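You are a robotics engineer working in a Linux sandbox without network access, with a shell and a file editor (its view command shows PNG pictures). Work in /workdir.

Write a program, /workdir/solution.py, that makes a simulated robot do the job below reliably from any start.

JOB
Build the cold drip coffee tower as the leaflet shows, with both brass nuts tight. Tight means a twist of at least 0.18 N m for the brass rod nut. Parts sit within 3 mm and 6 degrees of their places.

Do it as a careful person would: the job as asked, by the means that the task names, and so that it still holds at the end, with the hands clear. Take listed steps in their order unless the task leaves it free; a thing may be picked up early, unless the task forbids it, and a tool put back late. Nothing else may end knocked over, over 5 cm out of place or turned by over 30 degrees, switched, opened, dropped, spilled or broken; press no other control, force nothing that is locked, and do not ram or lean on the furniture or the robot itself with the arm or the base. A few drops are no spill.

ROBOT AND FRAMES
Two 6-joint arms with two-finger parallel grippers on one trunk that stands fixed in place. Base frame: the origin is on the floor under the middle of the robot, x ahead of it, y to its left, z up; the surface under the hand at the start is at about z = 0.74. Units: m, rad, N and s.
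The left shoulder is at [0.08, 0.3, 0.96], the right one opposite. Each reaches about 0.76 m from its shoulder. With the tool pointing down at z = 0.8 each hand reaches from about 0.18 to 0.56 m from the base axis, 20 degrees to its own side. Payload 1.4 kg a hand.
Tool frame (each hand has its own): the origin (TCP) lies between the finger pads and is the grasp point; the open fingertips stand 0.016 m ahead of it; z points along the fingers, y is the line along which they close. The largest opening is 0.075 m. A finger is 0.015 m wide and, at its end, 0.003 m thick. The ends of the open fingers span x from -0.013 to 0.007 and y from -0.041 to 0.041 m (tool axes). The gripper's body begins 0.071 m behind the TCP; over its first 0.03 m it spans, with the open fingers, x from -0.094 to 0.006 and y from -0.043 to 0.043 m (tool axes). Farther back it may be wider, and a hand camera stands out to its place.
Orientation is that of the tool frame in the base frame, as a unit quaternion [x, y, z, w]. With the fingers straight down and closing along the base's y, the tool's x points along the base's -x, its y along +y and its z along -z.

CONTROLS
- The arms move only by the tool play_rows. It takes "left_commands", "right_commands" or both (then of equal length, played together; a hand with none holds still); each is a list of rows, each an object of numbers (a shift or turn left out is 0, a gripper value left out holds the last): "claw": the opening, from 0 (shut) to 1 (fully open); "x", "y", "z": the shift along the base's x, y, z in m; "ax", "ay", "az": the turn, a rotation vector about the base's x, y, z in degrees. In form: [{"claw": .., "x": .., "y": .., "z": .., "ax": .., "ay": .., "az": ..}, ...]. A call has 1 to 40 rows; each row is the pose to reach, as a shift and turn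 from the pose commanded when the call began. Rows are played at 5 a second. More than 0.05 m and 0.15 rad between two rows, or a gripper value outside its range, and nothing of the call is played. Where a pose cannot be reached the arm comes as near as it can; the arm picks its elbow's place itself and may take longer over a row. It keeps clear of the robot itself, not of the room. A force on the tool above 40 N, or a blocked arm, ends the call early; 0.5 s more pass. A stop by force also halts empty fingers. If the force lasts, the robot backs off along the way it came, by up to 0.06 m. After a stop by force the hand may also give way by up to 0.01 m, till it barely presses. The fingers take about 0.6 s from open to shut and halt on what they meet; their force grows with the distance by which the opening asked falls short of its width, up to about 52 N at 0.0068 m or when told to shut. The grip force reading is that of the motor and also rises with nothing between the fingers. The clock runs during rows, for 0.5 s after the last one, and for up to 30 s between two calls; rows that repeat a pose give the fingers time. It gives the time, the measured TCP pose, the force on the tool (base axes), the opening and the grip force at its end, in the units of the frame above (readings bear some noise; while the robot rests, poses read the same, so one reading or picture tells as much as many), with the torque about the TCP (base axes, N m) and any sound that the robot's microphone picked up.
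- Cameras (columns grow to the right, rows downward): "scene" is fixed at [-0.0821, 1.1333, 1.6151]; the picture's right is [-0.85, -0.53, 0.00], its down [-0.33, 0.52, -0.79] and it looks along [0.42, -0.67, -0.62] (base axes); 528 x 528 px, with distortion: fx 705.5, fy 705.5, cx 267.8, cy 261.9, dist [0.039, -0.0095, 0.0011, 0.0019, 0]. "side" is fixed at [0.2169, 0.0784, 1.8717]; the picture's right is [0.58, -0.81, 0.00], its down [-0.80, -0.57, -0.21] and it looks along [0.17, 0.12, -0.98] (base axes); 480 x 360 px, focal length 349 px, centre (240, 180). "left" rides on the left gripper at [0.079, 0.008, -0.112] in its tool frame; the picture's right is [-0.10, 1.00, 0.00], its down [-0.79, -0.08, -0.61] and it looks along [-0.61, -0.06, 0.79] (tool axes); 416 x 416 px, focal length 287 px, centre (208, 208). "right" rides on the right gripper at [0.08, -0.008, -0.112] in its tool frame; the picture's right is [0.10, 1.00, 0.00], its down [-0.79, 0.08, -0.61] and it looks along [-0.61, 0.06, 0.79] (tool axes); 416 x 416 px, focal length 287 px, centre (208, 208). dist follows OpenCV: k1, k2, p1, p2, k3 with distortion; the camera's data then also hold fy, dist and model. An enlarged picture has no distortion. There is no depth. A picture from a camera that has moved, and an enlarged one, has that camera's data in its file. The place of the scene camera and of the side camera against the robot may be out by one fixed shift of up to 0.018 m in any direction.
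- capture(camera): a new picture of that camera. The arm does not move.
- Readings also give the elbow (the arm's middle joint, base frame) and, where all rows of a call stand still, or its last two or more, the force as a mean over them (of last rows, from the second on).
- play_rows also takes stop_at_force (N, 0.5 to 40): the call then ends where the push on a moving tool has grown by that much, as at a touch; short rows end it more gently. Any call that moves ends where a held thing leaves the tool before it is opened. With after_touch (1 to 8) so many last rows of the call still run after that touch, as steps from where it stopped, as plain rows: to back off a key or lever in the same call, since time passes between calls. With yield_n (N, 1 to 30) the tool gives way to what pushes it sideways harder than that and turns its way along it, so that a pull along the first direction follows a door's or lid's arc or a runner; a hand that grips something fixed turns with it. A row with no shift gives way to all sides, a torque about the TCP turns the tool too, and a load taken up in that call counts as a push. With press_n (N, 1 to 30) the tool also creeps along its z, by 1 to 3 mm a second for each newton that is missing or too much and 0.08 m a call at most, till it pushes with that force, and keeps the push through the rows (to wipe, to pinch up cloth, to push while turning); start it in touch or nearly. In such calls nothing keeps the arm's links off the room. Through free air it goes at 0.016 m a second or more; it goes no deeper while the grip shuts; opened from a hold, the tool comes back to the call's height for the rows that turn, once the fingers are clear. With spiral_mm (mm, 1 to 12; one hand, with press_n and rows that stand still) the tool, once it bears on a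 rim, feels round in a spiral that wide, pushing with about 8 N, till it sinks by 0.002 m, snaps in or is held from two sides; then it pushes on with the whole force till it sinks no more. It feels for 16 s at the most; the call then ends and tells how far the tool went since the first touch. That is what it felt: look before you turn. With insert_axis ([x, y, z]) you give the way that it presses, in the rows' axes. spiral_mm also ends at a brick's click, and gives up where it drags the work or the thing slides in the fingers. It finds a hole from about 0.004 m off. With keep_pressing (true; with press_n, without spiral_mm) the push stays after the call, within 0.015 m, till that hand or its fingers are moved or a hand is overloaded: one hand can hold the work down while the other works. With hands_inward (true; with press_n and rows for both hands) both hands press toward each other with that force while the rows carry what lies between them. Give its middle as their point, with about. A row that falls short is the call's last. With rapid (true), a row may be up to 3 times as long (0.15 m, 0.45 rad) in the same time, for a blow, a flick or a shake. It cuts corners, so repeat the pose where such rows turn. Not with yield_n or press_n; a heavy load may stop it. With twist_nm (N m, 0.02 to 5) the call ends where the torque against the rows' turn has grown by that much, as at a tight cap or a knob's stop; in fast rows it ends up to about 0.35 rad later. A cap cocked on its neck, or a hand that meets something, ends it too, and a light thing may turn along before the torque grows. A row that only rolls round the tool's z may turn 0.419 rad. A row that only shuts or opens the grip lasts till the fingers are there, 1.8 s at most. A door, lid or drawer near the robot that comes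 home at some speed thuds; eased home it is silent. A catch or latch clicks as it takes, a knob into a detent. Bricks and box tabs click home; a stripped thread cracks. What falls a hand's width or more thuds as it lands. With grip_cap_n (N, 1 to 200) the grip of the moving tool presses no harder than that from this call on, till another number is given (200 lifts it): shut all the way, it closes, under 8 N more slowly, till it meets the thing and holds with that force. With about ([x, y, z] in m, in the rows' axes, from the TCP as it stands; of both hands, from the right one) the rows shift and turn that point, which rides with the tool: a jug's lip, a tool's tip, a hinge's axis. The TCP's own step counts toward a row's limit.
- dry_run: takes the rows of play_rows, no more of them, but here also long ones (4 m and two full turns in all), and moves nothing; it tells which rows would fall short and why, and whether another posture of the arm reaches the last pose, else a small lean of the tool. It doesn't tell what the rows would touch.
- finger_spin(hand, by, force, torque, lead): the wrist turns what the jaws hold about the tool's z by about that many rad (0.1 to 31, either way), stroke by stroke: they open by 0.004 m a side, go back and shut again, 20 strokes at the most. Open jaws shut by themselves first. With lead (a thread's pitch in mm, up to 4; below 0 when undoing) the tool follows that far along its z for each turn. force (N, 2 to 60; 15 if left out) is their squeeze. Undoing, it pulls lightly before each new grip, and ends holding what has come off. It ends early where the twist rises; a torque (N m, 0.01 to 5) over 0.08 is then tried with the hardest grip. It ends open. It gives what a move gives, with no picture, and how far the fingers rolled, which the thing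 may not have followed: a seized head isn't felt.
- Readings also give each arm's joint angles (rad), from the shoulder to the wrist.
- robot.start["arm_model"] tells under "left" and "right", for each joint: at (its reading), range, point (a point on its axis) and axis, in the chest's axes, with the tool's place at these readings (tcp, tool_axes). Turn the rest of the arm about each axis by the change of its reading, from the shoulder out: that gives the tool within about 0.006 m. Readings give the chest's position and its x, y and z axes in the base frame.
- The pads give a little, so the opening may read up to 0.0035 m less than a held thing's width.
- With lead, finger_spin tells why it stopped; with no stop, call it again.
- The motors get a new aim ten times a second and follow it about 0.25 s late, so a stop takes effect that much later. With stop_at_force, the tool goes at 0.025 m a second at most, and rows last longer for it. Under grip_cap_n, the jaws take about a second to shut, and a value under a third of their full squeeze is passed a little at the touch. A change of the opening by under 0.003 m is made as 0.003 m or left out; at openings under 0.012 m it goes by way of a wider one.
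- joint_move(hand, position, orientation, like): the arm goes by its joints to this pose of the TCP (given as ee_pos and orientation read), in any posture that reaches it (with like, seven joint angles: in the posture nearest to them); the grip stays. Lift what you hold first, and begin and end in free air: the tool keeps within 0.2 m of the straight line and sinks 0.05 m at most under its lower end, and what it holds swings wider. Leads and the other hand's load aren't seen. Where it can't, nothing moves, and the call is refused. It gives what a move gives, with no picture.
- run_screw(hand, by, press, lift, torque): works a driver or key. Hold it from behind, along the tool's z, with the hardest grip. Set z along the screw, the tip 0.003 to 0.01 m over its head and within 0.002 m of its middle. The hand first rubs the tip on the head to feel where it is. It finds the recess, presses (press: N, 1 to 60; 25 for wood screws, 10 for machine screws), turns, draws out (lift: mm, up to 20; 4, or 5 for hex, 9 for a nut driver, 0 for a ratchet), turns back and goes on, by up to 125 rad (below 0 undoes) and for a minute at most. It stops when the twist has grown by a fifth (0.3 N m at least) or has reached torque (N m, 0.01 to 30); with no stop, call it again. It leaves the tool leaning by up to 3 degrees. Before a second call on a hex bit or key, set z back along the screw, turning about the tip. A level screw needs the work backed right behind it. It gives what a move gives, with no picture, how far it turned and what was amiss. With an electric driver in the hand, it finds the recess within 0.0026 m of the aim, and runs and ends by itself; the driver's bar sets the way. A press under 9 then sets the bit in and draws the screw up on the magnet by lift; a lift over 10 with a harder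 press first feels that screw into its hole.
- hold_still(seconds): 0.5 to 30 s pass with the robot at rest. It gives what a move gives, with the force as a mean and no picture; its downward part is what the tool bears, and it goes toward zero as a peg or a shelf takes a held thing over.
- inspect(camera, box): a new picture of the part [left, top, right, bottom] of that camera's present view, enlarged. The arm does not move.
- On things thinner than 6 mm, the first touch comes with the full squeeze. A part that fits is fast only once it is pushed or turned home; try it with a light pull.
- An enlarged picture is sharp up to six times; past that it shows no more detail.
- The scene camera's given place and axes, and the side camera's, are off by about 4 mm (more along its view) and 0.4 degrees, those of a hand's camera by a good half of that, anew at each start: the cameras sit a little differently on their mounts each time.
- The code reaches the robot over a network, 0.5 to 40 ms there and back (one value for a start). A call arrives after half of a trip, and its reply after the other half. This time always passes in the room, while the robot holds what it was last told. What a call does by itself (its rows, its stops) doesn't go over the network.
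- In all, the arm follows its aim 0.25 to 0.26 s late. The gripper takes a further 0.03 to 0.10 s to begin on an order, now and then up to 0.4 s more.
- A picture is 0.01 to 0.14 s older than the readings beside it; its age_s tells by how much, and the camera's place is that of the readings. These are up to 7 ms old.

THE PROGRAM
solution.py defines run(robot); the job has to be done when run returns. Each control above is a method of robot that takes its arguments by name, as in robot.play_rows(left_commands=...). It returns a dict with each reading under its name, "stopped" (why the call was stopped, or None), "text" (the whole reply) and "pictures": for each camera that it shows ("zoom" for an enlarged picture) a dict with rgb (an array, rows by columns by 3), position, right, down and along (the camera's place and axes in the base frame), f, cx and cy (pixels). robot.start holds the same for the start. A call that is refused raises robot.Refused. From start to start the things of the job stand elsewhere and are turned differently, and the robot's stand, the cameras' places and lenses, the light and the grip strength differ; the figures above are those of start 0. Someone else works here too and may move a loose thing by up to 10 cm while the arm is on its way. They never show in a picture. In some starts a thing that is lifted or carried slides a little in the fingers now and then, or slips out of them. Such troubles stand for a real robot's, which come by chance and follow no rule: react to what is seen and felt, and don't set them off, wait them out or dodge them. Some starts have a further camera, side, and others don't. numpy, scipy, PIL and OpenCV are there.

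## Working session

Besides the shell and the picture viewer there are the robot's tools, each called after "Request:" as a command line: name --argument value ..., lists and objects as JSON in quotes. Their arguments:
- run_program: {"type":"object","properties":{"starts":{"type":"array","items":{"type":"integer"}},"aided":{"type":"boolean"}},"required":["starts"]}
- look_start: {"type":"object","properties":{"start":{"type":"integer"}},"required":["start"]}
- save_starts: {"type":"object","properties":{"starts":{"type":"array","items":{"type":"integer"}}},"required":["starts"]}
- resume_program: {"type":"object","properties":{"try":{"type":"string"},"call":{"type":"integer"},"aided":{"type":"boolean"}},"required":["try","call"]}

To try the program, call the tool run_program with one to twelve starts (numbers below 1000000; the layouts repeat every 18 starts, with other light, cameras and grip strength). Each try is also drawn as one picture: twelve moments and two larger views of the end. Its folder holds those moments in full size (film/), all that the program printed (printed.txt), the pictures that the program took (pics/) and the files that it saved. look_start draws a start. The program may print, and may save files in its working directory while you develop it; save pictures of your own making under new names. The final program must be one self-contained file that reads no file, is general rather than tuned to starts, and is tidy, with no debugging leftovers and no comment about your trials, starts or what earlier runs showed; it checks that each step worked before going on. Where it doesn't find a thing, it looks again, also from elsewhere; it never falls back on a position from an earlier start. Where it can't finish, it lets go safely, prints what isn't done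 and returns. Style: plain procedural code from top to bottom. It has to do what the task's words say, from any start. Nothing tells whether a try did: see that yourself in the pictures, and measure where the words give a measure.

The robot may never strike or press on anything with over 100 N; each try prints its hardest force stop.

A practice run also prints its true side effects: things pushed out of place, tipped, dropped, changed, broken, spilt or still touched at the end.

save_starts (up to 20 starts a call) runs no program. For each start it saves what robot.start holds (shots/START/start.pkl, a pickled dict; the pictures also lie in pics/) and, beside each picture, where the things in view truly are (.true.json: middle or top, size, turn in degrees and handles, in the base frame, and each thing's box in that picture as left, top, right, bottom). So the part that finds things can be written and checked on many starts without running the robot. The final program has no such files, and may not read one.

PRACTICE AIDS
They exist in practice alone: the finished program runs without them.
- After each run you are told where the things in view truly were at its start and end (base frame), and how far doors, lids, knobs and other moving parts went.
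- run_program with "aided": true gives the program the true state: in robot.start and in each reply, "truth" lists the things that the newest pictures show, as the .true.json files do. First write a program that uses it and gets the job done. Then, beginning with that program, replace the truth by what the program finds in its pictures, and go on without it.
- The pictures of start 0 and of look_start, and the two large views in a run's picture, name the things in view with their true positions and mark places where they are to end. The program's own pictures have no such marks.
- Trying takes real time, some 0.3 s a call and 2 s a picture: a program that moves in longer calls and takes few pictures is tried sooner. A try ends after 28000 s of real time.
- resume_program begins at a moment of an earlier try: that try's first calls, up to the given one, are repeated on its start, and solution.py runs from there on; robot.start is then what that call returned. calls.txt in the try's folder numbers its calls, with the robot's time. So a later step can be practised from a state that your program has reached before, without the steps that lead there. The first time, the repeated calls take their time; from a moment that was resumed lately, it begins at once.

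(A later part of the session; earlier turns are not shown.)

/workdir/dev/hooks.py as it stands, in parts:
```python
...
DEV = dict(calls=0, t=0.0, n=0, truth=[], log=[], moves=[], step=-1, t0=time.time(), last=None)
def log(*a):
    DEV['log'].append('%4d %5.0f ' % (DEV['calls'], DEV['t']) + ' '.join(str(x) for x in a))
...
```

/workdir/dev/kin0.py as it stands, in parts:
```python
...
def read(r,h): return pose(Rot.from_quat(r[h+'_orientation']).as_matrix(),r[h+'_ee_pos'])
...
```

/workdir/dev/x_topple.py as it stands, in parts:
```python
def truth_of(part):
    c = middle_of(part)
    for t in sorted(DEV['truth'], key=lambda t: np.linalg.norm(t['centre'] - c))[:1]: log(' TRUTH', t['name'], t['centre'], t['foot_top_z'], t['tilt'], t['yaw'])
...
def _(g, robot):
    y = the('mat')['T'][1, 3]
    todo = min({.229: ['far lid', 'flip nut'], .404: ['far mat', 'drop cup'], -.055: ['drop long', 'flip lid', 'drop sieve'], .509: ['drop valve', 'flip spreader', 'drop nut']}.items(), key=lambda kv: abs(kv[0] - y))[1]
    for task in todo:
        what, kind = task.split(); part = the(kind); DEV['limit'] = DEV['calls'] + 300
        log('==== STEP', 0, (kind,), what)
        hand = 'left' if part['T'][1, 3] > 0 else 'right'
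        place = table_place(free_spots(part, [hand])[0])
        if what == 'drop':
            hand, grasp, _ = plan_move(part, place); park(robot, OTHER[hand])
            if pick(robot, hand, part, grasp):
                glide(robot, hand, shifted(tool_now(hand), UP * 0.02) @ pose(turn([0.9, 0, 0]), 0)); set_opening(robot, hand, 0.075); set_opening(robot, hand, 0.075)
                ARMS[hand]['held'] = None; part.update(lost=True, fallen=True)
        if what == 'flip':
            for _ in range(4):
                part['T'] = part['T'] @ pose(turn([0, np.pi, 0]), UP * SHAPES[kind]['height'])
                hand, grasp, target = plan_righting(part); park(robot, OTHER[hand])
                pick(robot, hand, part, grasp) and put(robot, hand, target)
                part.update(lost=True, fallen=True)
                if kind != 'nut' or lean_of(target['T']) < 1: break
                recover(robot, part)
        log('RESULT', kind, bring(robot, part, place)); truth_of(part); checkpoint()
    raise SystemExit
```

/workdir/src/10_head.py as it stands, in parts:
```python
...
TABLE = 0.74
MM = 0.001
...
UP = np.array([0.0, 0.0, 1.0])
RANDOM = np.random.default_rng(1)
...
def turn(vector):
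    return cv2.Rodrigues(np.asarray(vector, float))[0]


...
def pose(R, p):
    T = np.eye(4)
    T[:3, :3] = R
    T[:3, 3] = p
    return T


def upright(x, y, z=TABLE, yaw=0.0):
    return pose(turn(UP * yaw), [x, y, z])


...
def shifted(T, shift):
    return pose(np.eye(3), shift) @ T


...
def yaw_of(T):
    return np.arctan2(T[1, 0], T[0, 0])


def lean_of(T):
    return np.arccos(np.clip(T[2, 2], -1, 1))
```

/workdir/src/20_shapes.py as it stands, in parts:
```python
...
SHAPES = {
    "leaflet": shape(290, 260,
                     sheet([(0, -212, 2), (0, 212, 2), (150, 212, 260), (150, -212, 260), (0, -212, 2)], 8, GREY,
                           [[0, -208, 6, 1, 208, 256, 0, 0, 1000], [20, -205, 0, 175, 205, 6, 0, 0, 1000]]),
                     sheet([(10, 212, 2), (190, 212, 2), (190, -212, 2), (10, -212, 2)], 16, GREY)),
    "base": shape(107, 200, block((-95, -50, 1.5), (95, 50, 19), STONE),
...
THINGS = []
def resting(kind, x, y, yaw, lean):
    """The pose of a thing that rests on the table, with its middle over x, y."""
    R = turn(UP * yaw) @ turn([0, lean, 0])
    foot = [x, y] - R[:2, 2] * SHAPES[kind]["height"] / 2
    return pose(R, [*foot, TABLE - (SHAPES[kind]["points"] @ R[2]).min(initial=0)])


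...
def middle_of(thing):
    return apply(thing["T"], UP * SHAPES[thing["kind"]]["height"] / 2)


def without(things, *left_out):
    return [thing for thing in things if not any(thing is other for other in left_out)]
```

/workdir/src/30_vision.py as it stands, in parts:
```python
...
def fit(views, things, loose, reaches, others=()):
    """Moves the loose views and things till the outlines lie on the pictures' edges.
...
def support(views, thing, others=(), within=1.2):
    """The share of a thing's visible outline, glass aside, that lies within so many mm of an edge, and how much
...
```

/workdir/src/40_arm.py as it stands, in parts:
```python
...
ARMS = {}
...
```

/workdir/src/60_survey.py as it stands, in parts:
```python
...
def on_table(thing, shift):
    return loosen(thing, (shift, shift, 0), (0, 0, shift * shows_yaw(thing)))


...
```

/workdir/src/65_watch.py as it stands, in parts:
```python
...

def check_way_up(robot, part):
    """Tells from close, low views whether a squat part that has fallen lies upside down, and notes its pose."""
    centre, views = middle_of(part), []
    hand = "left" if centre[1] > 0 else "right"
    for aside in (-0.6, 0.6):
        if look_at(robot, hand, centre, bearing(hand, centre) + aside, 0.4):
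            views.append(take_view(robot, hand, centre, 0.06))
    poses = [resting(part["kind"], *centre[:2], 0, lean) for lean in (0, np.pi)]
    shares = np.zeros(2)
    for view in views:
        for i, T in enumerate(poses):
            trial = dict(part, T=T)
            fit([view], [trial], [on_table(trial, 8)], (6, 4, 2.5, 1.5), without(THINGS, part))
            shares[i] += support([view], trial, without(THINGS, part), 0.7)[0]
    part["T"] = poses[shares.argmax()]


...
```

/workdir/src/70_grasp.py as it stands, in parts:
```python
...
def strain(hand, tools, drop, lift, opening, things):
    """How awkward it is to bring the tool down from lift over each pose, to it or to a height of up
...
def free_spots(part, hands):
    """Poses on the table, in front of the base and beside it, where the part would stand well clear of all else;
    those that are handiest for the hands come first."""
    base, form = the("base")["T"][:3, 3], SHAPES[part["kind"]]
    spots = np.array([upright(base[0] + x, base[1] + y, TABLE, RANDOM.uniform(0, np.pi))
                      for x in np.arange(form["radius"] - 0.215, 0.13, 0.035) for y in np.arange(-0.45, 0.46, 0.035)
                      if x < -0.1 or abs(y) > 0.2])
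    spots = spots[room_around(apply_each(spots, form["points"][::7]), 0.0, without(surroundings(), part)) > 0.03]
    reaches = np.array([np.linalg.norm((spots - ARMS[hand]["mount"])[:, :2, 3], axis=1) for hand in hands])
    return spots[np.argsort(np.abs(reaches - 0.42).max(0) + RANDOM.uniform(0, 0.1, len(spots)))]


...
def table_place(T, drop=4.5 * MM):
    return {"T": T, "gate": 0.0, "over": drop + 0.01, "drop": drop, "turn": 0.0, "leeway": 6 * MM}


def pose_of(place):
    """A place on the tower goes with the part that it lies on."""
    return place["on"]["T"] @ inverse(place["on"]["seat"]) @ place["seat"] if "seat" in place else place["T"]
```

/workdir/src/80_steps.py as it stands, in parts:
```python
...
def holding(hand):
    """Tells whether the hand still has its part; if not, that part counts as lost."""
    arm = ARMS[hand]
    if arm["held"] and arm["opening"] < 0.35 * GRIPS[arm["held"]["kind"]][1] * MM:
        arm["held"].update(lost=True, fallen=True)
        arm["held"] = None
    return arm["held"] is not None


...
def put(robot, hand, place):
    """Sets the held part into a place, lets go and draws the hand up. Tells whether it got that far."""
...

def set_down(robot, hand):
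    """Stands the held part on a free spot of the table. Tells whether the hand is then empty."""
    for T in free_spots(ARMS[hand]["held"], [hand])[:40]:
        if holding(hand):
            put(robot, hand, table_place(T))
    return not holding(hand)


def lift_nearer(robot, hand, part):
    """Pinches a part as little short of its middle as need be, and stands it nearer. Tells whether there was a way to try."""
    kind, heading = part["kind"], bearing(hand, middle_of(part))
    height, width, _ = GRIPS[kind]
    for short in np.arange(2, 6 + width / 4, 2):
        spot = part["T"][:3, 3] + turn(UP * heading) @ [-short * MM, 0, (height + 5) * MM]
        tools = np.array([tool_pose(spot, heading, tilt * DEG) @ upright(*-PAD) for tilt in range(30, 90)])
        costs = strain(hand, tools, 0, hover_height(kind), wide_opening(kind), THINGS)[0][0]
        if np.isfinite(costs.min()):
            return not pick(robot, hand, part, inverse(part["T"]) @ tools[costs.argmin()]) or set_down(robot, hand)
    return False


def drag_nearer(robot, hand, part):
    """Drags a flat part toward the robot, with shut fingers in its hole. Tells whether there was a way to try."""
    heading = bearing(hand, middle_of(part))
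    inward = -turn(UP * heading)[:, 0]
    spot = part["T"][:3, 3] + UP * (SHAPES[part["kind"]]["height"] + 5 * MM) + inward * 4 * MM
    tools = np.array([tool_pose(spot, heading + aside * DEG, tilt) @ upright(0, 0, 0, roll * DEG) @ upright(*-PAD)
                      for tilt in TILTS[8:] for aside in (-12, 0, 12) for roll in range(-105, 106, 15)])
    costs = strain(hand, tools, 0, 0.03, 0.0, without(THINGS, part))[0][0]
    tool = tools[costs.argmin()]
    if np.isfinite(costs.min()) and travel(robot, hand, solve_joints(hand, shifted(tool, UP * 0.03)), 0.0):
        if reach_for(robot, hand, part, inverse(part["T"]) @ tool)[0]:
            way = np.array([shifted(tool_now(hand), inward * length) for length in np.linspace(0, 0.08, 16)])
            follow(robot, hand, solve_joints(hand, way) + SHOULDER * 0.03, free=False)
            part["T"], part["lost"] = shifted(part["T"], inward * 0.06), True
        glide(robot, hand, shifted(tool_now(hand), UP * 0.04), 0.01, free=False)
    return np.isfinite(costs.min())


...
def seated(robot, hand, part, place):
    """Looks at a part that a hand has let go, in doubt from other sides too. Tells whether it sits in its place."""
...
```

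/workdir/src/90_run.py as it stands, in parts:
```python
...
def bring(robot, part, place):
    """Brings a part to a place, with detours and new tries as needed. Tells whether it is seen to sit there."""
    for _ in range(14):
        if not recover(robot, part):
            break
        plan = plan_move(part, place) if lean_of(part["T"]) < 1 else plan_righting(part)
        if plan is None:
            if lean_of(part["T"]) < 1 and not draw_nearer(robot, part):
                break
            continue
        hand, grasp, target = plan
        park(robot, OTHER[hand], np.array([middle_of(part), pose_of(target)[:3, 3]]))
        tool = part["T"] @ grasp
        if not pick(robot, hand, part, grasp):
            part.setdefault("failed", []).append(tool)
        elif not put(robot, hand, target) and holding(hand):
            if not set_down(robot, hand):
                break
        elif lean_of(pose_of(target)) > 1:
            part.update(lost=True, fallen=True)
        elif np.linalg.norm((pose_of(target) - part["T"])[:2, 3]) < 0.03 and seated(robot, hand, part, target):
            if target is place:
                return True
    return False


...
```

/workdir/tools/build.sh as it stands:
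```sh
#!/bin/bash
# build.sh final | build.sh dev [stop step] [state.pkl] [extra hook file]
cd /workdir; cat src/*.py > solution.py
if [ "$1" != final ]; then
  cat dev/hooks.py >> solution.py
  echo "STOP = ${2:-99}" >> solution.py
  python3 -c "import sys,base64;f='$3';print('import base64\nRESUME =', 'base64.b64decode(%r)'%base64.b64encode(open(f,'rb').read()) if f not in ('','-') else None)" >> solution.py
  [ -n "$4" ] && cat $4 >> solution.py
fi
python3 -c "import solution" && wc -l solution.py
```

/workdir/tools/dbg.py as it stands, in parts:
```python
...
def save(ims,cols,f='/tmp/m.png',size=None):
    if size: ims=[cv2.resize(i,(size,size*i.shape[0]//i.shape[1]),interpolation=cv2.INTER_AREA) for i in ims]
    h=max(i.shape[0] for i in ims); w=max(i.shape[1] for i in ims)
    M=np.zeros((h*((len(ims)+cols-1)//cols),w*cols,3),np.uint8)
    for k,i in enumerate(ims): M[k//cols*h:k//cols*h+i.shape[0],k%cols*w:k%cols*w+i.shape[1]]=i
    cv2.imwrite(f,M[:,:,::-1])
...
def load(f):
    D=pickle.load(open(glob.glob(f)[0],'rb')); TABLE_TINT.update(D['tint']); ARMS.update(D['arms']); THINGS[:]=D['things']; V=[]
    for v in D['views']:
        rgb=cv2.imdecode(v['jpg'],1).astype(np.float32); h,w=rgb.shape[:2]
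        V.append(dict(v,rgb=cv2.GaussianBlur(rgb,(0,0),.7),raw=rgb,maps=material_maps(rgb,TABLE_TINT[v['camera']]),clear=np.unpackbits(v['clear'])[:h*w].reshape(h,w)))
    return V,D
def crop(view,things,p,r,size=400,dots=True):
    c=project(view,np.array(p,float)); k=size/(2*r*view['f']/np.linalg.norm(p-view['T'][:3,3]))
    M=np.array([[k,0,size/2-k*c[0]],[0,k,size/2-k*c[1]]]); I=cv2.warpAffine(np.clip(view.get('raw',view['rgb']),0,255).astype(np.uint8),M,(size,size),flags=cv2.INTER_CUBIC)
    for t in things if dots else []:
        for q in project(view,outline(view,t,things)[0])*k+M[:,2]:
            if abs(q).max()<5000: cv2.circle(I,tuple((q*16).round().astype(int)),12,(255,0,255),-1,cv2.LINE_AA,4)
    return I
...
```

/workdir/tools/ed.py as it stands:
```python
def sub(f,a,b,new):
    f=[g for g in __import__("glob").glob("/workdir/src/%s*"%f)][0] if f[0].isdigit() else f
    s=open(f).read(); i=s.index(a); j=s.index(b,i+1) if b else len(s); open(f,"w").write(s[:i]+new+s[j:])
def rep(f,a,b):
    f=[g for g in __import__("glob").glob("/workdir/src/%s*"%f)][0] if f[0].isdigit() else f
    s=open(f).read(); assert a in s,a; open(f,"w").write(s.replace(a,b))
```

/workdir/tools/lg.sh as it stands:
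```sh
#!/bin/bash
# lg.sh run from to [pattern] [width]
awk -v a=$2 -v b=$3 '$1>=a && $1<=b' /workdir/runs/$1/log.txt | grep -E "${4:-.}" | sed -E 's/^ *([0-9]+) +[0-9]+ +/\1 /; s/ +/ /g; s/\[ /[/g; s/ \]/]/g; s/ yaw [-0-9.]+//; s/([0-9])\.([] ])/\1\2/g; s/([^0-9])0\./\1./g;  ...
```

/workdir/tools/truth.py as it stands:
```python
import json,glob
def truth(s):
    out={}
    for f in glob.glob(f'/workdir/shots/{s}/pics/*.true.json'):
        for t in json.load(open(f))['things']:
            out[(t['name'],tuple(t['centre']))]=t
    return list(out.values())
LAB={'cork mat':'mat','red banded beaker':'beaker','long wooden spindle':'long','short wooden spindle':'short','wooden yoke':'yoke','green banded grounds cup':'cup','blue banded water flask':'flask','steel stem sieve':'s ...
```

```bash
cd /workdir && tools/lg.sh 021_start4 228 324 . 170 | uniq | awk '!/put F|plan_placing F/ || n++<3' | head -30; tools/lg.sh 021_start11 158 173 . 170
```

```text
232 refit spreader 2 [-421.6 107 0] lean [0 0] moved [-.2 .2 0 0 0 0] ri .83/1.0 [-.3 -.4 -.3] sc .74/.7 [-0 0 -0] si 1.00/.3 [-.1 .1 -0]
234 refit spreader 1 [-422 107.4 0] lean [0 0] moved [-.3 -.4 0 0 0 0] ri .87/1.0 [-.8 -.1 .1]
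236 poise T 2 [-.1 .6 0 .6 -.1 -.1] h 3.9 el 2.23
239 dip T 3 -2.0 dq [-3 21 1 0 0 0] lag [1 17 5 4 -8 -6]
240 opening (0, 25) .0548 21.2
241 pick T
244 refit spreader 2 [-.5 194.2 40.5] lean [9.7 -5.8] moved [-3.6 -4.4 8.2 -9.9 5.6 0] ri .70/.8 [.9 -.5 -.1] sc 1.00/.3 [-.1 -.1 .1]
245 poise T 1 [.7 -1.5 0 -.8 0 0] h 5.1 el 1.83
247 refit spreader 2 [3.2 187 20.6] lean [.8 -1.6] moved [-1.8 -2.3 1 -.6 2 -0] ri .72/.7 [-.9 -.4 -.3] sc .87/.4 [-.1 -.1 .1]
249 dip F 1 10.0 dq [0 1 4 -9 -2 -1] lag [8 45 14 -20 9 8]
249 lower F 2 [.6 -.8 10 -.3 .2 -.1] F [.6, -3.6, 7.7]
250 plan_placing F .0045000000000000005
250 put F
250 plan_placing F .0045000000000000005
250 set_down F
250 RESULT spreader F
250 TRUTH white drip spreader [.277, .07, .768] [.758, .778] 5 151.0
250 ==== STEP 0 ('nut',) drop
250 plan nut [350.7 71.9 740] ('left', 'tilt 18', F) 4.8s
256 refit nut 2 [13.1 107.9 0] lean [0 0] moved [.1 -0 0 0 0 0] le 1.00/1.0 [.3 -.8 -.8] sc .98/.9 [-.1 -0 -0]
258 refit nut 1 [12.8 108.6 0] lean [0 0] moved [-.7 -.2 0 0 0 0] le 1.00/1.0 [-.2 -1.3 -1.2]
259 poise T 1 [-.8 .2 0 .1 .2 -.2] h 5.0 el 2.05
262 dip T 3 -.8 dq [3 16 0 0 2 0] lag [-4 28 6 1 -13 -11]
263 opening (0, 25) .0252 22.0
264 pick T
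266 opening (.075,) .0747 .1
267 opening (.075,) .0747 .1
272 found F [377.5 47.2 838.1] [.4 .6 .7] .00
272 find_again F
292 found T [334.5 32.6 748] [0 0 1] .78
158 poise T 1 [-1.1 .3 0 -0 .3 .1] h 4.9 el 2.69
159 dip T 1 -.5 dq [0 17 0 0 0 0] lag [-7 14 6 -6 -8 -10]
160 opening (0, 25) .0571 22.3
161 pick T
161 plan_placing T .03
166 refit lid 1 [345.7 83 90.6] lean [49.9 -16] moved [.8 -.6 6.1 -.7 -.4 -.8] le .34/.9 [.3 .7 -1.1] sc .99/.7 [-.1 -.1 .1] si .61/.6 [.1 .2 .1]
167 poise T 1 [1.2 -.7 0 .1 -.3 -.3] h 7.3 el 1.75
170 refit lid 2 [344.7 81.6 71.4] lean [49.7 -15.3] moved [.4 .3 .2 -.1 -.9 -.5] le .31/.8 [.3 1.5 -1.4] sc .96/.7 [-.1 -.1 .1] si .66/.6 [.1 .2 .1]
172 dip F 1 6.5 dq [0 1 1 0 -2 -1] lag [3 42 8 10 8 -5]
172 lower F 2 [2.5 -1.2 36.5 -.7 -.9 .2] F [-2.4, 3.2, 8.2]
173 plan_placing F .03
173 put F
```

```bash
cd /workdir && tools/lg.sh 021_start9 126 152 'refit|dip|poise|open|STOP' 150; tools/lg.sh 021_start9 189 191 . 150; cat > /tmp/p.py <<'E'
exec(open('/workdir/tools/dbg.py').read())
ims=[]
for f in sorted(glob.glob('runs/%s*/v*wayup.pkl'%sys.argv[1])):
    V,D=load(f); part=D['thing']; c=middle_of(part); out=[]
    for v in V:
        for lean in (0,np.pi):
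            trial=dict(part,T=resting(part['kind'],*c[:2],0,lean)); fit([v],[trial],[on_table(trial,8)],(6,4,2.5,1.5),without(THINGS,part))
            out.append('%.2f'%support([v],trial,without(THINGS,part),.7)[0])
        ims.append(crop(v,[],c,.035,160)); out.append('|')
    print(f[5:22],part['kind'],*out)
save(ims,8)
E
python3 /tmp/p.py 021
```

```text
132 refit nut 2 [-163.5 -130 16] lean [0 -0] moved [.6 -.6 0 0 0 0] ri .44/1.0 [.8 -1.2 -.2] sc .97/.5 [-0 -0 -.1] si 1.00/.2 [0 .1 -0]
134 refit nut 0 [-162.7 -130 16] lean [0 -0] moved [.2 .9 0 0 0 0] ri .50/1.0 [1 -1.5 -.6]
148 refit nut 1 [-163.4 -130 16] lean [0 -0] moved [.6 -.7 0 0 0 0] ri .47/1.0 [1.1 -1.2 -.2] sc 1.00/.5 [0 -0 -.1] si 1.00/.1 [.1 .1 -0]
150 refit nut 0 [-162.2 -130.4 16] lean [0 -0] moved [.7 1.3 0 0 0 0] ri .54/1.0 [1.1 -1.6 -.4]
190 refit nut 0 [-449.1 17.7 16] lean [0 -0] moved [.3 -.7 0 0 0 0] ri .52/1.0 [-.6 -.5 -.2]
191 pick F
021_start4/v0227_ spreader 0.98 0.98 | 0.53 0.36 |
021_start4/v0297_ nut 0.83 0.92 | 0.81 0.98 |
021_start9/v0144_ nut 1.00 0.84 | 0.98 0.75 |
021_start9/v0188_ nut 0.98 0.83 | 0.98 0.85 |
021_start9/v0199_ nut 1.00 0.83 | 0.93 0.86 |
```

View /tmp/m.png

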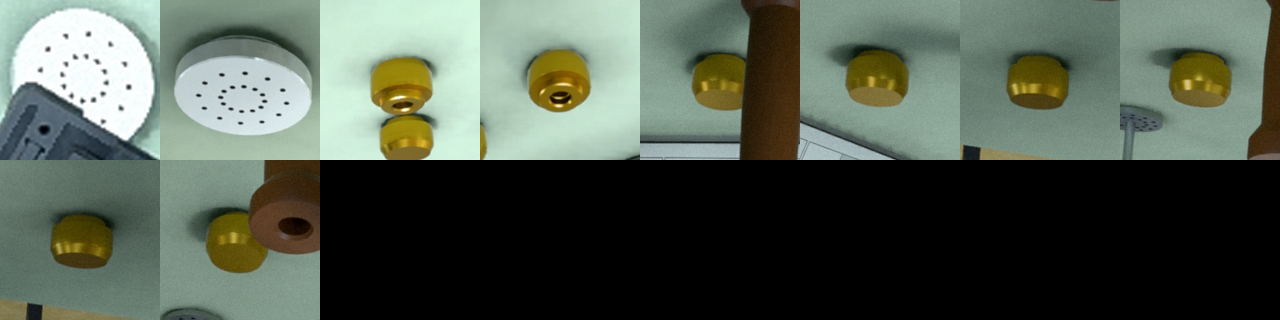

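```bash
cd /workdir && tools/lg.sh 021_start4 292 324 . 150 | uniq | awk '!/put F|plan_placing F/ || n++<3' | head -30
```

```text
292 found T [334.5 32.6 748] [0 0 1] .78
292 find_again T
292 search_for T
297 WAYUP -1.0
297 TRUTH brass rod nut [.347, -.007, .748] [.74, .756] 0 -112.0
297 plan nut [334.5 32.6 756] ('left', 'tilt 52', F) RIGHT [0 0 -1] 90 4.5s
300 found T [347 -24.8 748] [0 0 1] .74
300 find_again T
300 MOVED
300 refit nut 2 [-28.1 123.5 16] lean [0 -0] moved [.1 -.3 0 0 0 0] le 1.00/1.0 [-.7 .1 -.4] sc 1.00/.7 [.2 -.1 .1]
301 pick F
301 plan nut [334.6 32.3 756] ('right', 'tilt 52', F) RIGHT [0 0 -1] 90 4.8s
307 found F [323.5 23.9 792.2] [-.3 -.4 .9] .15
307 find_again F
307 refit nut 2 [-28.7 123.7 16] lean [0 -0] moved [-.3 -.3 0 0 0 0] ri .78/1.0 [1 -1.1 .3] sc .96/1.0 [.1 -.2 .1]
309 refit nut 1 [-29.7 123.9 16] lean [0 -0] moved [-.3 -1 0 0 0 0] ri .80/.5 [1.9 -1 -.1]
318 poise T 9 [.4 .6 0 .3 .3 .3] h 2.5 el 2.39
322 dip F 4 2.2 dq [5 5 0 -11 0 0] lag [-2 35 5 22 -12 -2]
323 opening (0, 25) .0544 22.6
324 pick T
324 plan_placing F .0045000000000000005
324 put F
324 plan_placing F .0045000000000000005
324 set_down F
324 RESULT nut F
324 TRUTH white drip spreader [.328, .033, .792] [.773, .812] 23 132.0
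324 end real 839 cpu 168 mem 392
```

```bash
cd /workdir && cat > /tmp/e.py <<'E'
exec(open('/workdir/tools/ed.py').read())
rep('80','''    costs = strain(hand, tools, 0, 0.03, 0.0, without(THINGS, part))[0][0]
    tool = tools[costs.argmin()]
''','''    pull = inward * np.clip(np.linalg.norm((part["T"] - ARMS[hand]["mount"])[:2, 3]) - 0.66, 0.03, 0.08)
    costs = sum(strain(hand, shifted(tools, pull * share), 0, 0.03, 0.0, without(THINGS, part))[0][0] for share in (0, 0.5, 1))
    tool = tools[costs.argmin()]
''')
rep('80','inward * length) for length in np.linspace(0, 0.08, 16)','pull * share) for share in np.linspace(0, 1, 16)')
rep('80','shifted(part["T"], inward * 0.06)','shifted(part["T"], pull)')
sub('80','def set_down','def lift_nearer','''def set_down(robot, hand):
    """Leaves the held part on a free spot of the table, upright if the grasp allows it.
    Tells whether the hand is then empty."""
    part = ARMS[hand]["held"]
    for lean, drop in ((0.0, 4.5 * MM), (0.0, 0.02), (np.pi / 2, 0.02), (np.pi, 0.02)):
        for T in free_spots(part, [hand])[:30]:
            if holding(hand):
                put(robot, hand, table_place(resting(part["kind"], *T[:2, 3], yaw_of(T), lean), drop))
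    return not holding(hand)


''')
rep('70','TABLE, RANDOM.uniform(0, np.pi))','TABLE, RANDOM.uniform(0, 2 * np.pi))')
rep('80','''                arm["held"] = None
                ease_off''','''                arm["held"] = None
                part["lost"] = part["fallen"] = "seat" not in place and (drop > 5 * MM or lean_of(goal) > 1)
                ease_off''')
rep('90','''        elif lean_of(pose_of(target)) > 1:
            part.update(lost=True, fallen=True)
        elif np.linalg.norm((pose_of(target) - part["T"])[:2, 3]) < 0.03 and seated(robot, hand, part, target):
            if target is place:
                return True
''','''        elif target is place and np.linalg.norm((pose_of(place) - part["T"])[:2, 3]) < 0.03:
            if seated(robot, hand, part, place):
                return True
''')
rep('65','''        check_way_up(robot, part)
    return True
''','''        check_way_up(robot, part)
    if part["T"][2, 3] < TABLE + 0.012 and lean_of(part["T"]) < 0.3:
        part["T"] = upright(*middle_of(part)[:2], TABLE, yaw_of(part["T"]))
    return True
''')
s=open('dev/x_topple.py').read()
i=s.index("    todo = "); j=s.index("    for task")
s=s[:i]+'''    todo = ['flip nut', 'drop sieve'] if abs(y - .509) < .025 else ['flip lid', 'flip spreader'] if abs(y - .28) < .025 else []
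    if not todo: return g(robot)
'''+s[j:]
i=s.index("        if what == 'flip'"); j=s.index("        log('RESULT'")
s=s[:i]+'''        if what == 'flip':
            real = SHAPES[kind]; h = real['height']; m = np.array([1, 1, -1]); so = real['solids'].copy(); so[:, [2, 5]] = h - so[:, [5, 2]]
            SHAPES[kind] = dict(real, points=real['points'] * m + UP * h, face_a=real['face_a'] * m, face_b=real['face_b'] * m, solids=so)
            part['T'] = part['T'] @ pose(turn([0, np.pi, 0]), UP * h)
            log('RESULT pretend', bring(robot, part, place)); truth_of(part); SHAPES[kind] = real; part.update(lost=True, fallen=True); DEV['limit'] = DEV['calls'] + 300
'''+s[j:]
open('dev/x_topple.py','w').write(s)
E
python3 /tmp/e.py; tools/build.sh dev 99 - dev/x_topple.py
```

```text
2330 solution.py
```

Request:
run_program --starts '[2,3,4,5,8,9,13,15]' --aided true

```text
start 2: the program ran to its end; ended at 978 s after 615 calls; force stops 0; side effects: none; picture: runs/022_start2/film.png
truly, at the start (base frame, m): cork mat middle [0.32, 0.029, 0.744], turned 141.0 degrees; red banded beaker middle [0.32, 0.21, 0.772], turned 98.0 degrees; long wooden spindle middle [0.297, 0.455, 0.784], turned -95.0 degrees; short wooden spindle middle [0.495, 0.295, 0.771], turned -33.0 degrees; wooden yoke middle [0.47, 0.52, 0.745], turned 80.0 degrees; long wooden spindle middle [0.61, -0.096, 0.784], turned -26.0 degrees; short wooden spindle middle [0.612, -0.001, 0.771], turned -150.0 degrees; wooden yoke middle [0.435, -0.147, 0.745], turned -51.0 degrees; green banded grounds cup middle [0.419, 0.377, 0.768], turned -87.0 degrees; blue banded water flask middle [0.659, 0.56, 0.783], turned 123.0 degrees; steel stem sieve middle [0.373, 0.109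, 0.761], turned 12.0 degrees; white drip spreader middle [0.718, -0.174, 0.747], turned 78.0 degrees; blue drip valve middle [0.613, -0.309, 0.792], turned 167.0 degrees; wooden flask lid middle [0.347, 0.55, 0.747], turned -160.0 degrees; brass rod nut middle [0.65, 0.206, 0.748], turned 54.0 degrees; brass rod nut middle [0.515, 0.348, 0.748], turned -58.0 degrees
truly, at the end (base frame, m): cork mat middle [0.505, 0.109, 0.764], turned -171.0 degrees; red banded beaker middle [0.504, 0.111, 0.801], turned 123.0 degrees; long wooden spindle middle [0.505, 0.18, 0.804], turned 170.0 degrees; short wooden spindle middle [0.495, 0.295, 0.771], turned -33.0 degrees; wooden yoke middle [0.47, 0.52, 0.745], turned 80.0 degrees; long wooden spindle middle [0.504, 0.04, 0.804], turned -7.0 degrees; short wooden spindle middle [0.612, -0.001, 0.771], turned -150.0 degrees; wooden yoke middle [0.504, 0.11, 0.853], turned -90.0 degrees; green banded grounds cup middle [0.503, 0.11, 0.87], turned -159.0 degrees; blue banded water flask middle [0.659, 0.56, 0.783], turned 123.0 degrees; steel stem sieve middle [0.502, 0.111, 0.867], turned 18.0 degrees; white drip spreader middle [0.718, -0.174, 0.747], turned 78.0 degrees; blue drip valve middle [0.613, -0.309, 0.792], turned 167.0 degrees; wooden flask lid middle [0.347, 0.55, 0.747], turned -160.0 degrees; brass rod nut middle [0.65, 0.206, 0.748], turned 54.0 degrees; brass rod nut middle [0.515, 0.348, 0.748], turned -58.0 degrees
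Not done: spreader, short, short, yoke, nut, nut, flask, valve, lid
step 7  615   978 end real 1754 cpu 259 mem 322

start 3: the program ran to its end; ended at 2338 s after 1455 calls; force stops 0; side effects: ct valve is still touched; picture: runs/022_start3/film.png
truly, at the start (base frame, m): cork mat middle [0.624, 0.123, 0.744], turned -88.0 degrees; red banded beaker middle [0.555, -0.117, 0.772], turned 150.0 degrees; long wooden spindle middle [0.454, 0.241, 0.784], turned -79.0 degrees; short wooden spindle middle [0.401, 0.461, 0.771], turned 68.0 degrees; wooden yoke middle [0.509, 0.368, 0.745], turned -74.0 degrees; long wooden spindle middle [0.697, -0.167, 0.784], turned 13.0 degrees; short wooden spindle middle [0.411, -0.2, 0.771], turned -1.0 degrees; wooden yoke middle [0.33, -0.095, 0.745], turned -101.0 degrees; green banded grounds cup middle [0.342, 0.372, 0.768], turned -73.0 degrees; blue banded water flask middle [0.393, 0.165, 0.783], turned -7.0 degrees; steel stem sieve middle [0.596, 0.0, 0.761], turned -147.0 degrees; white drip spreader middle [0.489, -0.314, 0.747], turned 163.0 degrees; blue drip valve middle [0.601, -0.234, 0.792], turned 171.0 degrees; wooden flask lid middle [0.618, 0.261, 0.747], turned -86.0 degrees; brass rod nut middle [0.629, 0.361, 0.748], turned 172.0 degrees; brass rod nut middle [0.413, 0.103, 0.748], turned 173.0 degrees
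truly, at the end (base frame, m): cork mat middle [0.505, 0.11, 0.764], turned -82.0 degrees; red banded beaker middle [0.504, 0.11, 0.801], turned -169.0 degrees; long wooden spindle middle [0.506, 0.18, 0.804], turned -79.0 degrees; short wooden spindle middle [0.505, 0.18, 0.889], turned 39.0 degrees; wooden yoke middle [0.504, 0.11, 0.925], turned -91.0 degrees; long wooden spindle middle [0.504, 0.04, 0.804], turned 38.0 degrees; short wooden spindle middle [0.504, 0.04, 0.889], turned 26.0 degrees; wooden yoke middle [0.505, 0.11, 0.853], turned -91.0 degrees; green banded grounds cup middle [0.505, 0.11, 0.87], turned -146.0 degrees; blue banded water flask middle [0.483, -0.232, 0.802], turned -43.0 degrees; steel stem sieve middle [0.504, 0.109, 0.867], turned -146.0 degrees; white drip spreader middle [0.504, 0.109, 0.899], turned -173.0 degrees; blue drip valve middle [0.481, -0.233, 0.825], turned 127.0 degrees; wooden flask lid middle [0.618, 0.261, 0.747], turned -86.0 degrees; brass rod nut middle [0.506, 0.181, 0.938], turned 159.0 degrees; brass rod nut middle [0.504, 0.041, 0.938], turned 146.0 degrees
step 14 1455  2338 end real 6453 cpu 350 mem 322

start 4: the program ran to its end; ended at 418 s after 209 calls; force stops 0; side effects: none; picture: runs/022_start4/film.png
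truly, at the start (base frame, m): cork mat middle [0.515, 0.509, 0.744], turned -33.0 degrees; red banded beaker middle [0.545, -0.423, 0.772], turned -155.0 degrees; long wooden spindle middle [0.559, 0.327, 0.784], turned -139.0 degrees; short wooden spindle middle [0.553, 0.134, 0.771], turned 12.0 degrees; wooden yoke middle [0.557, 0.228, 0.745], turned -9.0 degrees; long wooden spindle middle [0.41, -0.263, 0.784], turned 108.0 degrees; short wooden spindle middle [0.618, -0.226, 0.771], turned 131.0 degrees; wooden yoke middle [0.483, -0.171, 0.745], turned -94.0 degrees; green banded grounds cup middle [0.319, 0.286, 0.768], turned 165.0 degrees; blue banded water flask middle [0.746, 0.312, 0.783], turned 34.0 degrees; steel stem sieve middle [0.356, 0.162, 0.761], turned -134.0 degrees; white drip spreader middle [0.351, -0.358, 0.747], turned 71.0 degrees; blue drip valve middle [0.555, -0.184, 0.792], turned -88.0 degrees; wooden flask lid middle [0.398, 0.47, 0.747], turned -145.0 degrees; brass rod nut middle [0.348, 0.073, 0.748], turned 174.0 degrees; brass rod nut middle [0.347, -0.007, 0.748], turned -112.0 degrees
truly, at the end (base frame, m): cork mat middle [0.515, 0.509, 0.744], turned -33.0 degrees; red banded beaker middle [0.545, -0.423, 0.772], turned -155.0 degrees; long wooden spindle middle [0.559, 0.327, 0.784], turned -139.0 degrees; short wooden spindle middle [0.553, 0.134, 0.771], turned 12.0 degrees; wooden yoke middle [0.557, 0.228, 0.745], turned -9.0 degrees; long wooden spindle middle [0.41, -0.263, 0.784], turned 108.0 degrees; short wooden spindle middle [0.618, -0.226, 0.771], turned 131.0 degrees; wooden yoke middle [0.483, -0.171, 0.745], turned -94.0 degrees; green banded grounds cup middle [0.319, 0.286, 0.768], turned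 165.0 degrees; blue banded water flask middle [0.746, 0.312, 0.783], turned 34.0 degrees; steel stem sieve middle [0.321, 0.076, 0.751], turned 145.0 degrees; white drip spreader middle [0.351, -0.358, 0.747], turned 71.0 degrees; blue drip valve middle [0.555, -0.184, 0.792], turned -88.0 degrees; wooden flask lid middle [0.398, 0.47, 0.747], turned -145.0 degrees; brass rod nut middle [0.464, 0.308, 0.748], turned -121.0 degrees; brass rod nut middle [0.347, -0.007, 0.748], turned -112.0 degrees
step -1  209   418 end real 810 cpu 190 mem 387

start 5: the program ran to its end; ended at 732 s after 526 calls; force stops 0; side effects: ct spreader is still touched; picture: runs/022_start5/film.png
truly, at the start (base frame, m): cork mat middle [0.524, 0.28, 0.744], turned -141.0 degrees; red banded beaker middle [0.275, 0.206, 0.772], turned 77.0 degrees; long wooden spindle middle [0.493, 0.598, 0.784], turned 0.0 degrees; short wooden spindle middle [0.367, 0.37, 0.771], turned -127.0 degrees; wooden yoke middle [0.389, 0.495, 0.745], turned -100.0 degrees; long wooden spindle middle [0.524, 0.054, 0.784], turned -37.0 degrees; short wooden spindle middle [0.601, -0.166, 0.771], turned 19.0 degrees; wooden yoke middle [0.354, -0.016, 0.745], turned 134.0 degrees; green banded grounds cup middle [0.491, 0.481, 0.768], turned -126.0 degrees; blue banded water flask middle [0.446, 0.678, 0.783], turned 20.0 degrees; steel stem sieve middle [0.22, 0.123, 0.761], turned -119.0 degrees; white drip spreader middle [0.494, -0.096, 0.747], turned 10.0 degrees; blue drip valve middle [0.589, -0.066, 0.792], turned -9.0 degrees; wooden flask lid middle [0.299, 0.65, 0.747], turned -133.0 degrees; brass rod nut middle [0.216, 0.521, 0.748], turned 107.0 degrees; brass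 rod nut middle [0.507, 0.139, 0.748], turned -95.0 degrees
truly, at the end (base frame, m): cork mat middle [0.524, 0.28, 0.744], turned -141.0 degrees; red banded beaker middle [0.275, 0.206, 0.772], turned 77.0 degrees; long wooden spindle middle [0.493, 0.598, 0.784], turned 0.0 degrees; short wooden spindle middle [0.367, 0.37, 0.771], turned -127.0 degrees; wooden yoke middle [0.389, 0.495, 0.745], turned -100.0 degrees; long wooden spindle middle [0.524, 0.054, 0.784], turned -37.0 degrees; short wooden spindle middle [0.601, -0.166, 0.771], turned 19.0 degrees; wooden yoke middle [0.354, -0.016, 0.745], turned 134.0 degrees; green banded grounds cup middle [0.491, 0.481, 0.768], turned -126.0 degrees; blue banded water flask middle [0.446, 0.678, 0.783], turned 20.0 degrees; steel stem sieve middle [0.22, 0.123, 0.761], turned -119.0 degrees; white drip spreader middle [0.484, -0.104, 0.77], turned 36.0 degrees; blue drip valve middle [0.589, -0.066, 0.792], turned -9.0 degrees; wooden flask lid middle [0.265, 0.635, 0.747], turned -156.0 degrees; brass rod nut middle [0.216, 0.521, 0.748], turned 107.0 degrees; brass rod nut middle [0.507, 0.139, 0.748], turned -95.0 degrees
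step -1  526   732 end real 1298 cpu 168 mem 387

start 8: the program ran to its end; ended at 2320 s after 1315 calls; force stops 0; side effects: none; picture: runs/022_start8/film.png
truly, at the start (base frame, m): cork mat middle [0.588, 0.456, 0.744], turned -148.0 degrees; red banded beaker middle [0.461, -0.422, 0.772], turned 109.0 degrees; long wooden spindle middle [0.354, 0.452, 0.784], turned 69.0 degrees; short wooden spindle middle [0.584, 0.344, 0.771], turned -7.0 degrees; wooden yoke middle [0.451, 0.311, 0.745], turned -92.0 degrees; long wooden spindle middle [0.593, -0.133, 0.784], turned -130.0 degrees; short wooden spindle middle [0.286, -0.23, 0.771], turned 58.0 degrees; wooden yoke middle [0.469, -0.179, 0.745], turned -84.0 degrees; green banded grounds cup middle [0.581, 0.554, 0.768], turned -152.0 degrees; blue banded water flask middle [0.56, 0.237, 0.783], turned 28.0 degrees; steel stem sieve middle [0.589, -0.067, 0.761], turned 83.0 degrees; white drip spreader middle [0.287, -0.343, 0.747], turned 68.0 degrees; blue drip valve middle [0.667, -0.38, 0.792], turned 163.0 degrees; wooden flask lid middle [0.283, 0.299, 0.747], turned -130.0 degrees; brass rod nut middle [0.297, 0.079, 0.748], turned 166.0 degrees; brass rod nut middle [0.296, 0.187, 0.748], turned 111.0 degrees
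truly, at the end (base frame, m): cork mat middle [0.453, 0.06, 0.764], turned -164.0 degrees; red banded beaker middle [0.451, 0.06, 0.801], turned -47.0 degrees; long wooden spindle middle [0.453, 0.131, 0.804], turned -1.0 degrees; short wooden spindle middle [0.453, 0.131, 0.889], turned -44.0 degrees; wooden yoke middle [0.453, 0.061, 0.853], turned -89.0 degrees; long wooden spindle middle [0.454, -0.01, 0.804], turned -147.0 degrees; short wooden spindle middle [0.454, -0.01, 0.889], turned 77.0 degrees; wooden yoke middle [0.453, 0.06, 0.925], turned -89.0 degrees; green banded grounds cup middle [0.452, 0.06, 0.87], turned -174.0 degrees; blue banded water flask middle [0.453, 0.061, 0.957], turned 5.0 degrees; steel stem sieve middle [0.452, 0.06, 0.867], turned 95.0 degrees; white drip spreader middle [0.452, 0.06, 0.899], turned 56.0 degrees; blue drip valve middle [0.454, 0.061, 0.97], turned -148.0 degrees; wooden flask lid middle [0.453, 0.061, 1.001], turned -158.0 degrees; brass rod nut middle [0.455, -0.01, 0.938], turned 146.0 degrees; brass rod nut middle [0.453, 0.13, 0.938], turned 145.0 degrees
step 15 1315  2320 end real 6041 cpu 403 mem 392

start 9: the program ran to its end; ended at 2246 s after 1259 calls; force stops 0; side effects: none; picture: runs/022_start9/film.png
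truly, at the start (base frame, m): cork mat middle [0.268, 0.229, 0.744], turned 127.0 degrees; red banded beaker middle [0.558, -0.328, 0.772], turned 78.0 degrees; long wooden spindle middle [0.417, 0.332, 0.784], turned -72.0 degrees; short wooden spindle middle [0.531, 0.403, 0.771], turned 48.0 degrees; wooden yoke middle [0.411, 0.199, 0.745], turned -75.0 degrees; long wooden spindle middle [0.522, -0.175, 0.784], turned 39.0 degrees; short wooden spindle middle [0.344, -0.481, 0.771], turned 82.0 degrees; wooden yoke middle [0.399, -0.317, 0.745], turned 109.0 degrees; green banded grounds cup middle [0.271, 0.077, 0.768], turned -116.0 degrees; blue banded water flask middle [0.578, 0.334, 0.783], turned -2.0 degrees; steel stem sieve middle [0.525, -0.492, 0.761], turned 129.0 degrees; white drip spreader middle [0.271, -0.233, 0.747], turned -39.0 degrees; blue drip valve middle [0.578, -0.011, 0.792], turned 156.0 degrees; wooden flask lid middle [0.779, 0.215, 0.747], turned 58.0 degrees; brass rod nut middle [0.37, -0.191, 0.748], turned 167.0 degrees; brass rod nut middle [0.583, -0.203, 0.748], turned -158.0 degrees
truly, at the end (base frame, m): cork mat middle [0.454, -0.04, 0.764], turned 60.0 degrees; red banded beaker middle [0.454, -0.04, 0.801], turned 79.0 degrees; long wooden spindle middle [0.452, 0.03, 0.804], turned -102.0 degrees; short wooden spindle middle [0.453, 0.03, 0.889], turned -26.0 degrees; wooden yoke middle [0.454, -0.04, 0.853], turned -89.0 degrees; long wooden spindle middle [0.456, -0.11, 0.804], turned 54.0 degrees; short wooden spindle middle [0.456, -0.11, 0.889], turned 140.0 degrees; wooden yoke middle [0.454, -0.04, 0.925], turned 91.0 degrees; green banded grounds cup middle [0.454, -0.04, 0.87], turned -123.0 degrees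; blue banded water flask middle [0.453, -0.039, 0.957], turned -47.0 degrees; steel stem sieve middle [0.454, -0.04, 0.867], turned -169.0 degrees; white drip spreader middle [0.455, -0.04, 0.899], turned 9.0 degrees; blue drip valve middle [0.452, -0.039, 0.97], turned 156.0 degrees; wooden flask lid middle [0.453, -0.038, 1.001], turned 19.0 degrees; brass rod nut middle [0.453, 0.03, 0.938], turned -164.0 degrees; brass rod nut middle [0.456, -0.11, 0.938], turned -140.0 degrees
step 15 1259  2246 end real 5906 cpu 323 mem 334

start 13: the program ran to its end; ended at 2307 s after 1451 calls; force stops 0; side effects: ct valve is still touched; picture: runs/022_start13/film.png
truly, at the start (base frame, m): cork mat middle [0.337, 0.055, 0.744], turned 102.0 degrees; red banded beaker middle [0.396, -0.216, 0.772], turned 11.0 degrees; long wooden spindle middle [0.607, 0.333, 0.784], turned -41.0 degrees; short wooden spindle middle [0.585, 0.27, 0.771], turned 85.0 degrees; wooden yoke middle [0.376, 0.338, 0.745], turned 111.0 degrees; long wooden spindle middle [0.733, -0.379, 0.784], turned -98.0 degrees; short wooden spindle middle [0.632, -0.189, 0.771], turned -105.0 degrees; wooden yoke middle [0.493, -0.35, 0.745], turned -91.0 degrees; green banded grounds cup middle [0.418, 0.155, 0.768], turned -20.0 degrees; blue banded water flask middle [0.516, 0.349, 0.783], turned 132.0 degrees; steel stem sieve middle [0.612, -0.042, 0.761], turned 11.0 degrees; white drip spreader middle [0.387, -0.482, 0.747], turned 136.0 degrees; blue drip valve middle [0.347, -0.371, 0.792], turned 46.0 degrees; wooden flask lid middle [0.612, 0.495, 0.747], turned -73.0 degrees; brass rod nut middle [0.315, 0.175, 0.748], turned -150.0 degrees; brass rod nut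 middle [0.413, -0.078, 0.748], turned -99.0 degrees
truly, at the end (base frame, m): cork mat middle [0.502, 0.01, 0.764], turned 45.0 degrees; red banded beaker middle [0.502, 0.01, 0.801], turned -4.0 degrees; long wooden spindle middle [0.506, 0.079, 0.804], turned -66.0 degrees; short wooden spindle middle [0.506, 0.08, 0.889], turned 65.0 degrees; wooden yoke middle [0.502, 0.01, 0.853], turned 87.0 degrees; long wooden spindle middle [0.5, -0.061, 0.804], turned -64.0 degrees; short wooden spindle middle [0.499, -0.06, 0.889], turned -84.0 degrees; wooden yoke middle [0.502, 0.01, 0.925], turned -92.0 degrees; green banded grounds cup middle [0.501, 0.01, 0.87], turned -72.0 degrees; blue banded water flask middle [0.475, 0.433, 0.783], turned 120.0 degrees; steel stem sieve middle [0.5, 0.009, 0.867], turned -4.0 degrees; white drip spreader middle [0.5, 0.01, 0.899], turned -179.0 degrees; blue drip valve middle [0.476, 0.434, 0.801], turned 106.0 degrees; wooden flask lid middle [0.612, 0.495, 0.747], turned -73.0 degrees; brass rod nut middle [0.506, 0.08, 0.938], turned -166.0 degrees; brass rod nut middle [0.5, -0.06, 0.938], turned -100.0 degrees
step 14 1451  2307 end real 6390 cpu 362 mem 328

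start 15: the program ran to its end; ended at 500 s after 269 calls; force stops 0; side effects: none; picture: runs/022_start15/film.png
truly, at the start (base frame, m): cork mat middle [0.77, 0.404, 0.744], turned -161.0 degrees; red banded beaker middle [0.677, -0.45, 0.772], turned -125.0 degrees; long wooden spindle middle [0.709, 0.175, 0.784], turned 0.0 degrees; short wooden spindle middle [0.535, 0.412, 0.771], turned 174.0 degrees; wooden yoke middle [0.593, 0.262, 0.745], turned 94.0 degrees; long wooden spindle middle [0.535, -0.334, 0.784], turned 172.0 degrees; short wooden spindle middle [0.46, -0.352, 0.771], turned 43.0 degrees; wooden yoke middle [0.643, -0.205, 0.745], turned 75.0 degrees; green banded grounds cup middle [0.485, -0.043, 0.768], turned -122.0 degrees; blue banded water flask middle [0.476, 0.093, 0.783], turned -175.0 degrees; steel stem sieve middle [0.472, -0.163, 0.761], turned -13.0 degrees; white drip spreader middle [0.473, -0.249, 0.747], turned 142.0 degrees; blue drip valve middle [0.567, -0.453, 0.792], turned 54.0 degrees; wooden flask lid middle [0.455, 0.281, 0.747], turned -123.0 degrees; brass rod nut middle [0.715, 0.119, 0.748], turned 5.0 degrees; brass rod nut middle [0.469, 0.167, 0.748], turned 84.0 degrees
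truly, at the end (base frame, m): cork mat middle [0.604, 0.01, 0.764], turned -166.0 degrees; red banded beaker middle [0.604, 0.011, 0.801], turned -112.0 degrees; long wooden spindle middle [0.605, 0.08, 0.804], turned -9.0 degrees; short wooden spindle middle [0.535, 0.412, 0.771], turned 174.0 degrees; wooden yoke middle [0.593, 0.262, 0.745], turned 94.0 degrees; long wooden spindle middle [0.605, -0.06, 0.804], turned -171.0 degrees; short wooden spindle middle [0.46, -0.352, 0.771], turned 43.0 degrees; wooden yoke middle [0.643, -0.205, 0.745], turned 75.0 degrees; green banded grounds cup middle [0.485, -0.043, 0.768], turned -122.0 degrees; blue banded water flask middle [0.476, 0.093, 0.783], turned -175.0 degrees; steel stem sieve middle [0.472, -0.163, 0.761], turned -13.0 degrees; white drip spreader middle [0.473, -0.249, 0.747], turned 142.0 degrees; blue drip valve middle [0.567, -0.453, 0.792], turned 54.0 degrees; wooden flask lid middle [0.455, 0.281, 0.747], turned -123.0 degrees; brass rod nut middle [0.715, 0.119, 0.748], turned 5.0 degrees; brass rod nut middle [0.469, 0.167, 0.748], turned 84.0 degrees
Not done: yoke, cup, sieve, spreader, short, short, yoke, nut, nut, flask, valve, lid
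step 4  269   500 end real 935 cpu 137 mem 321
```

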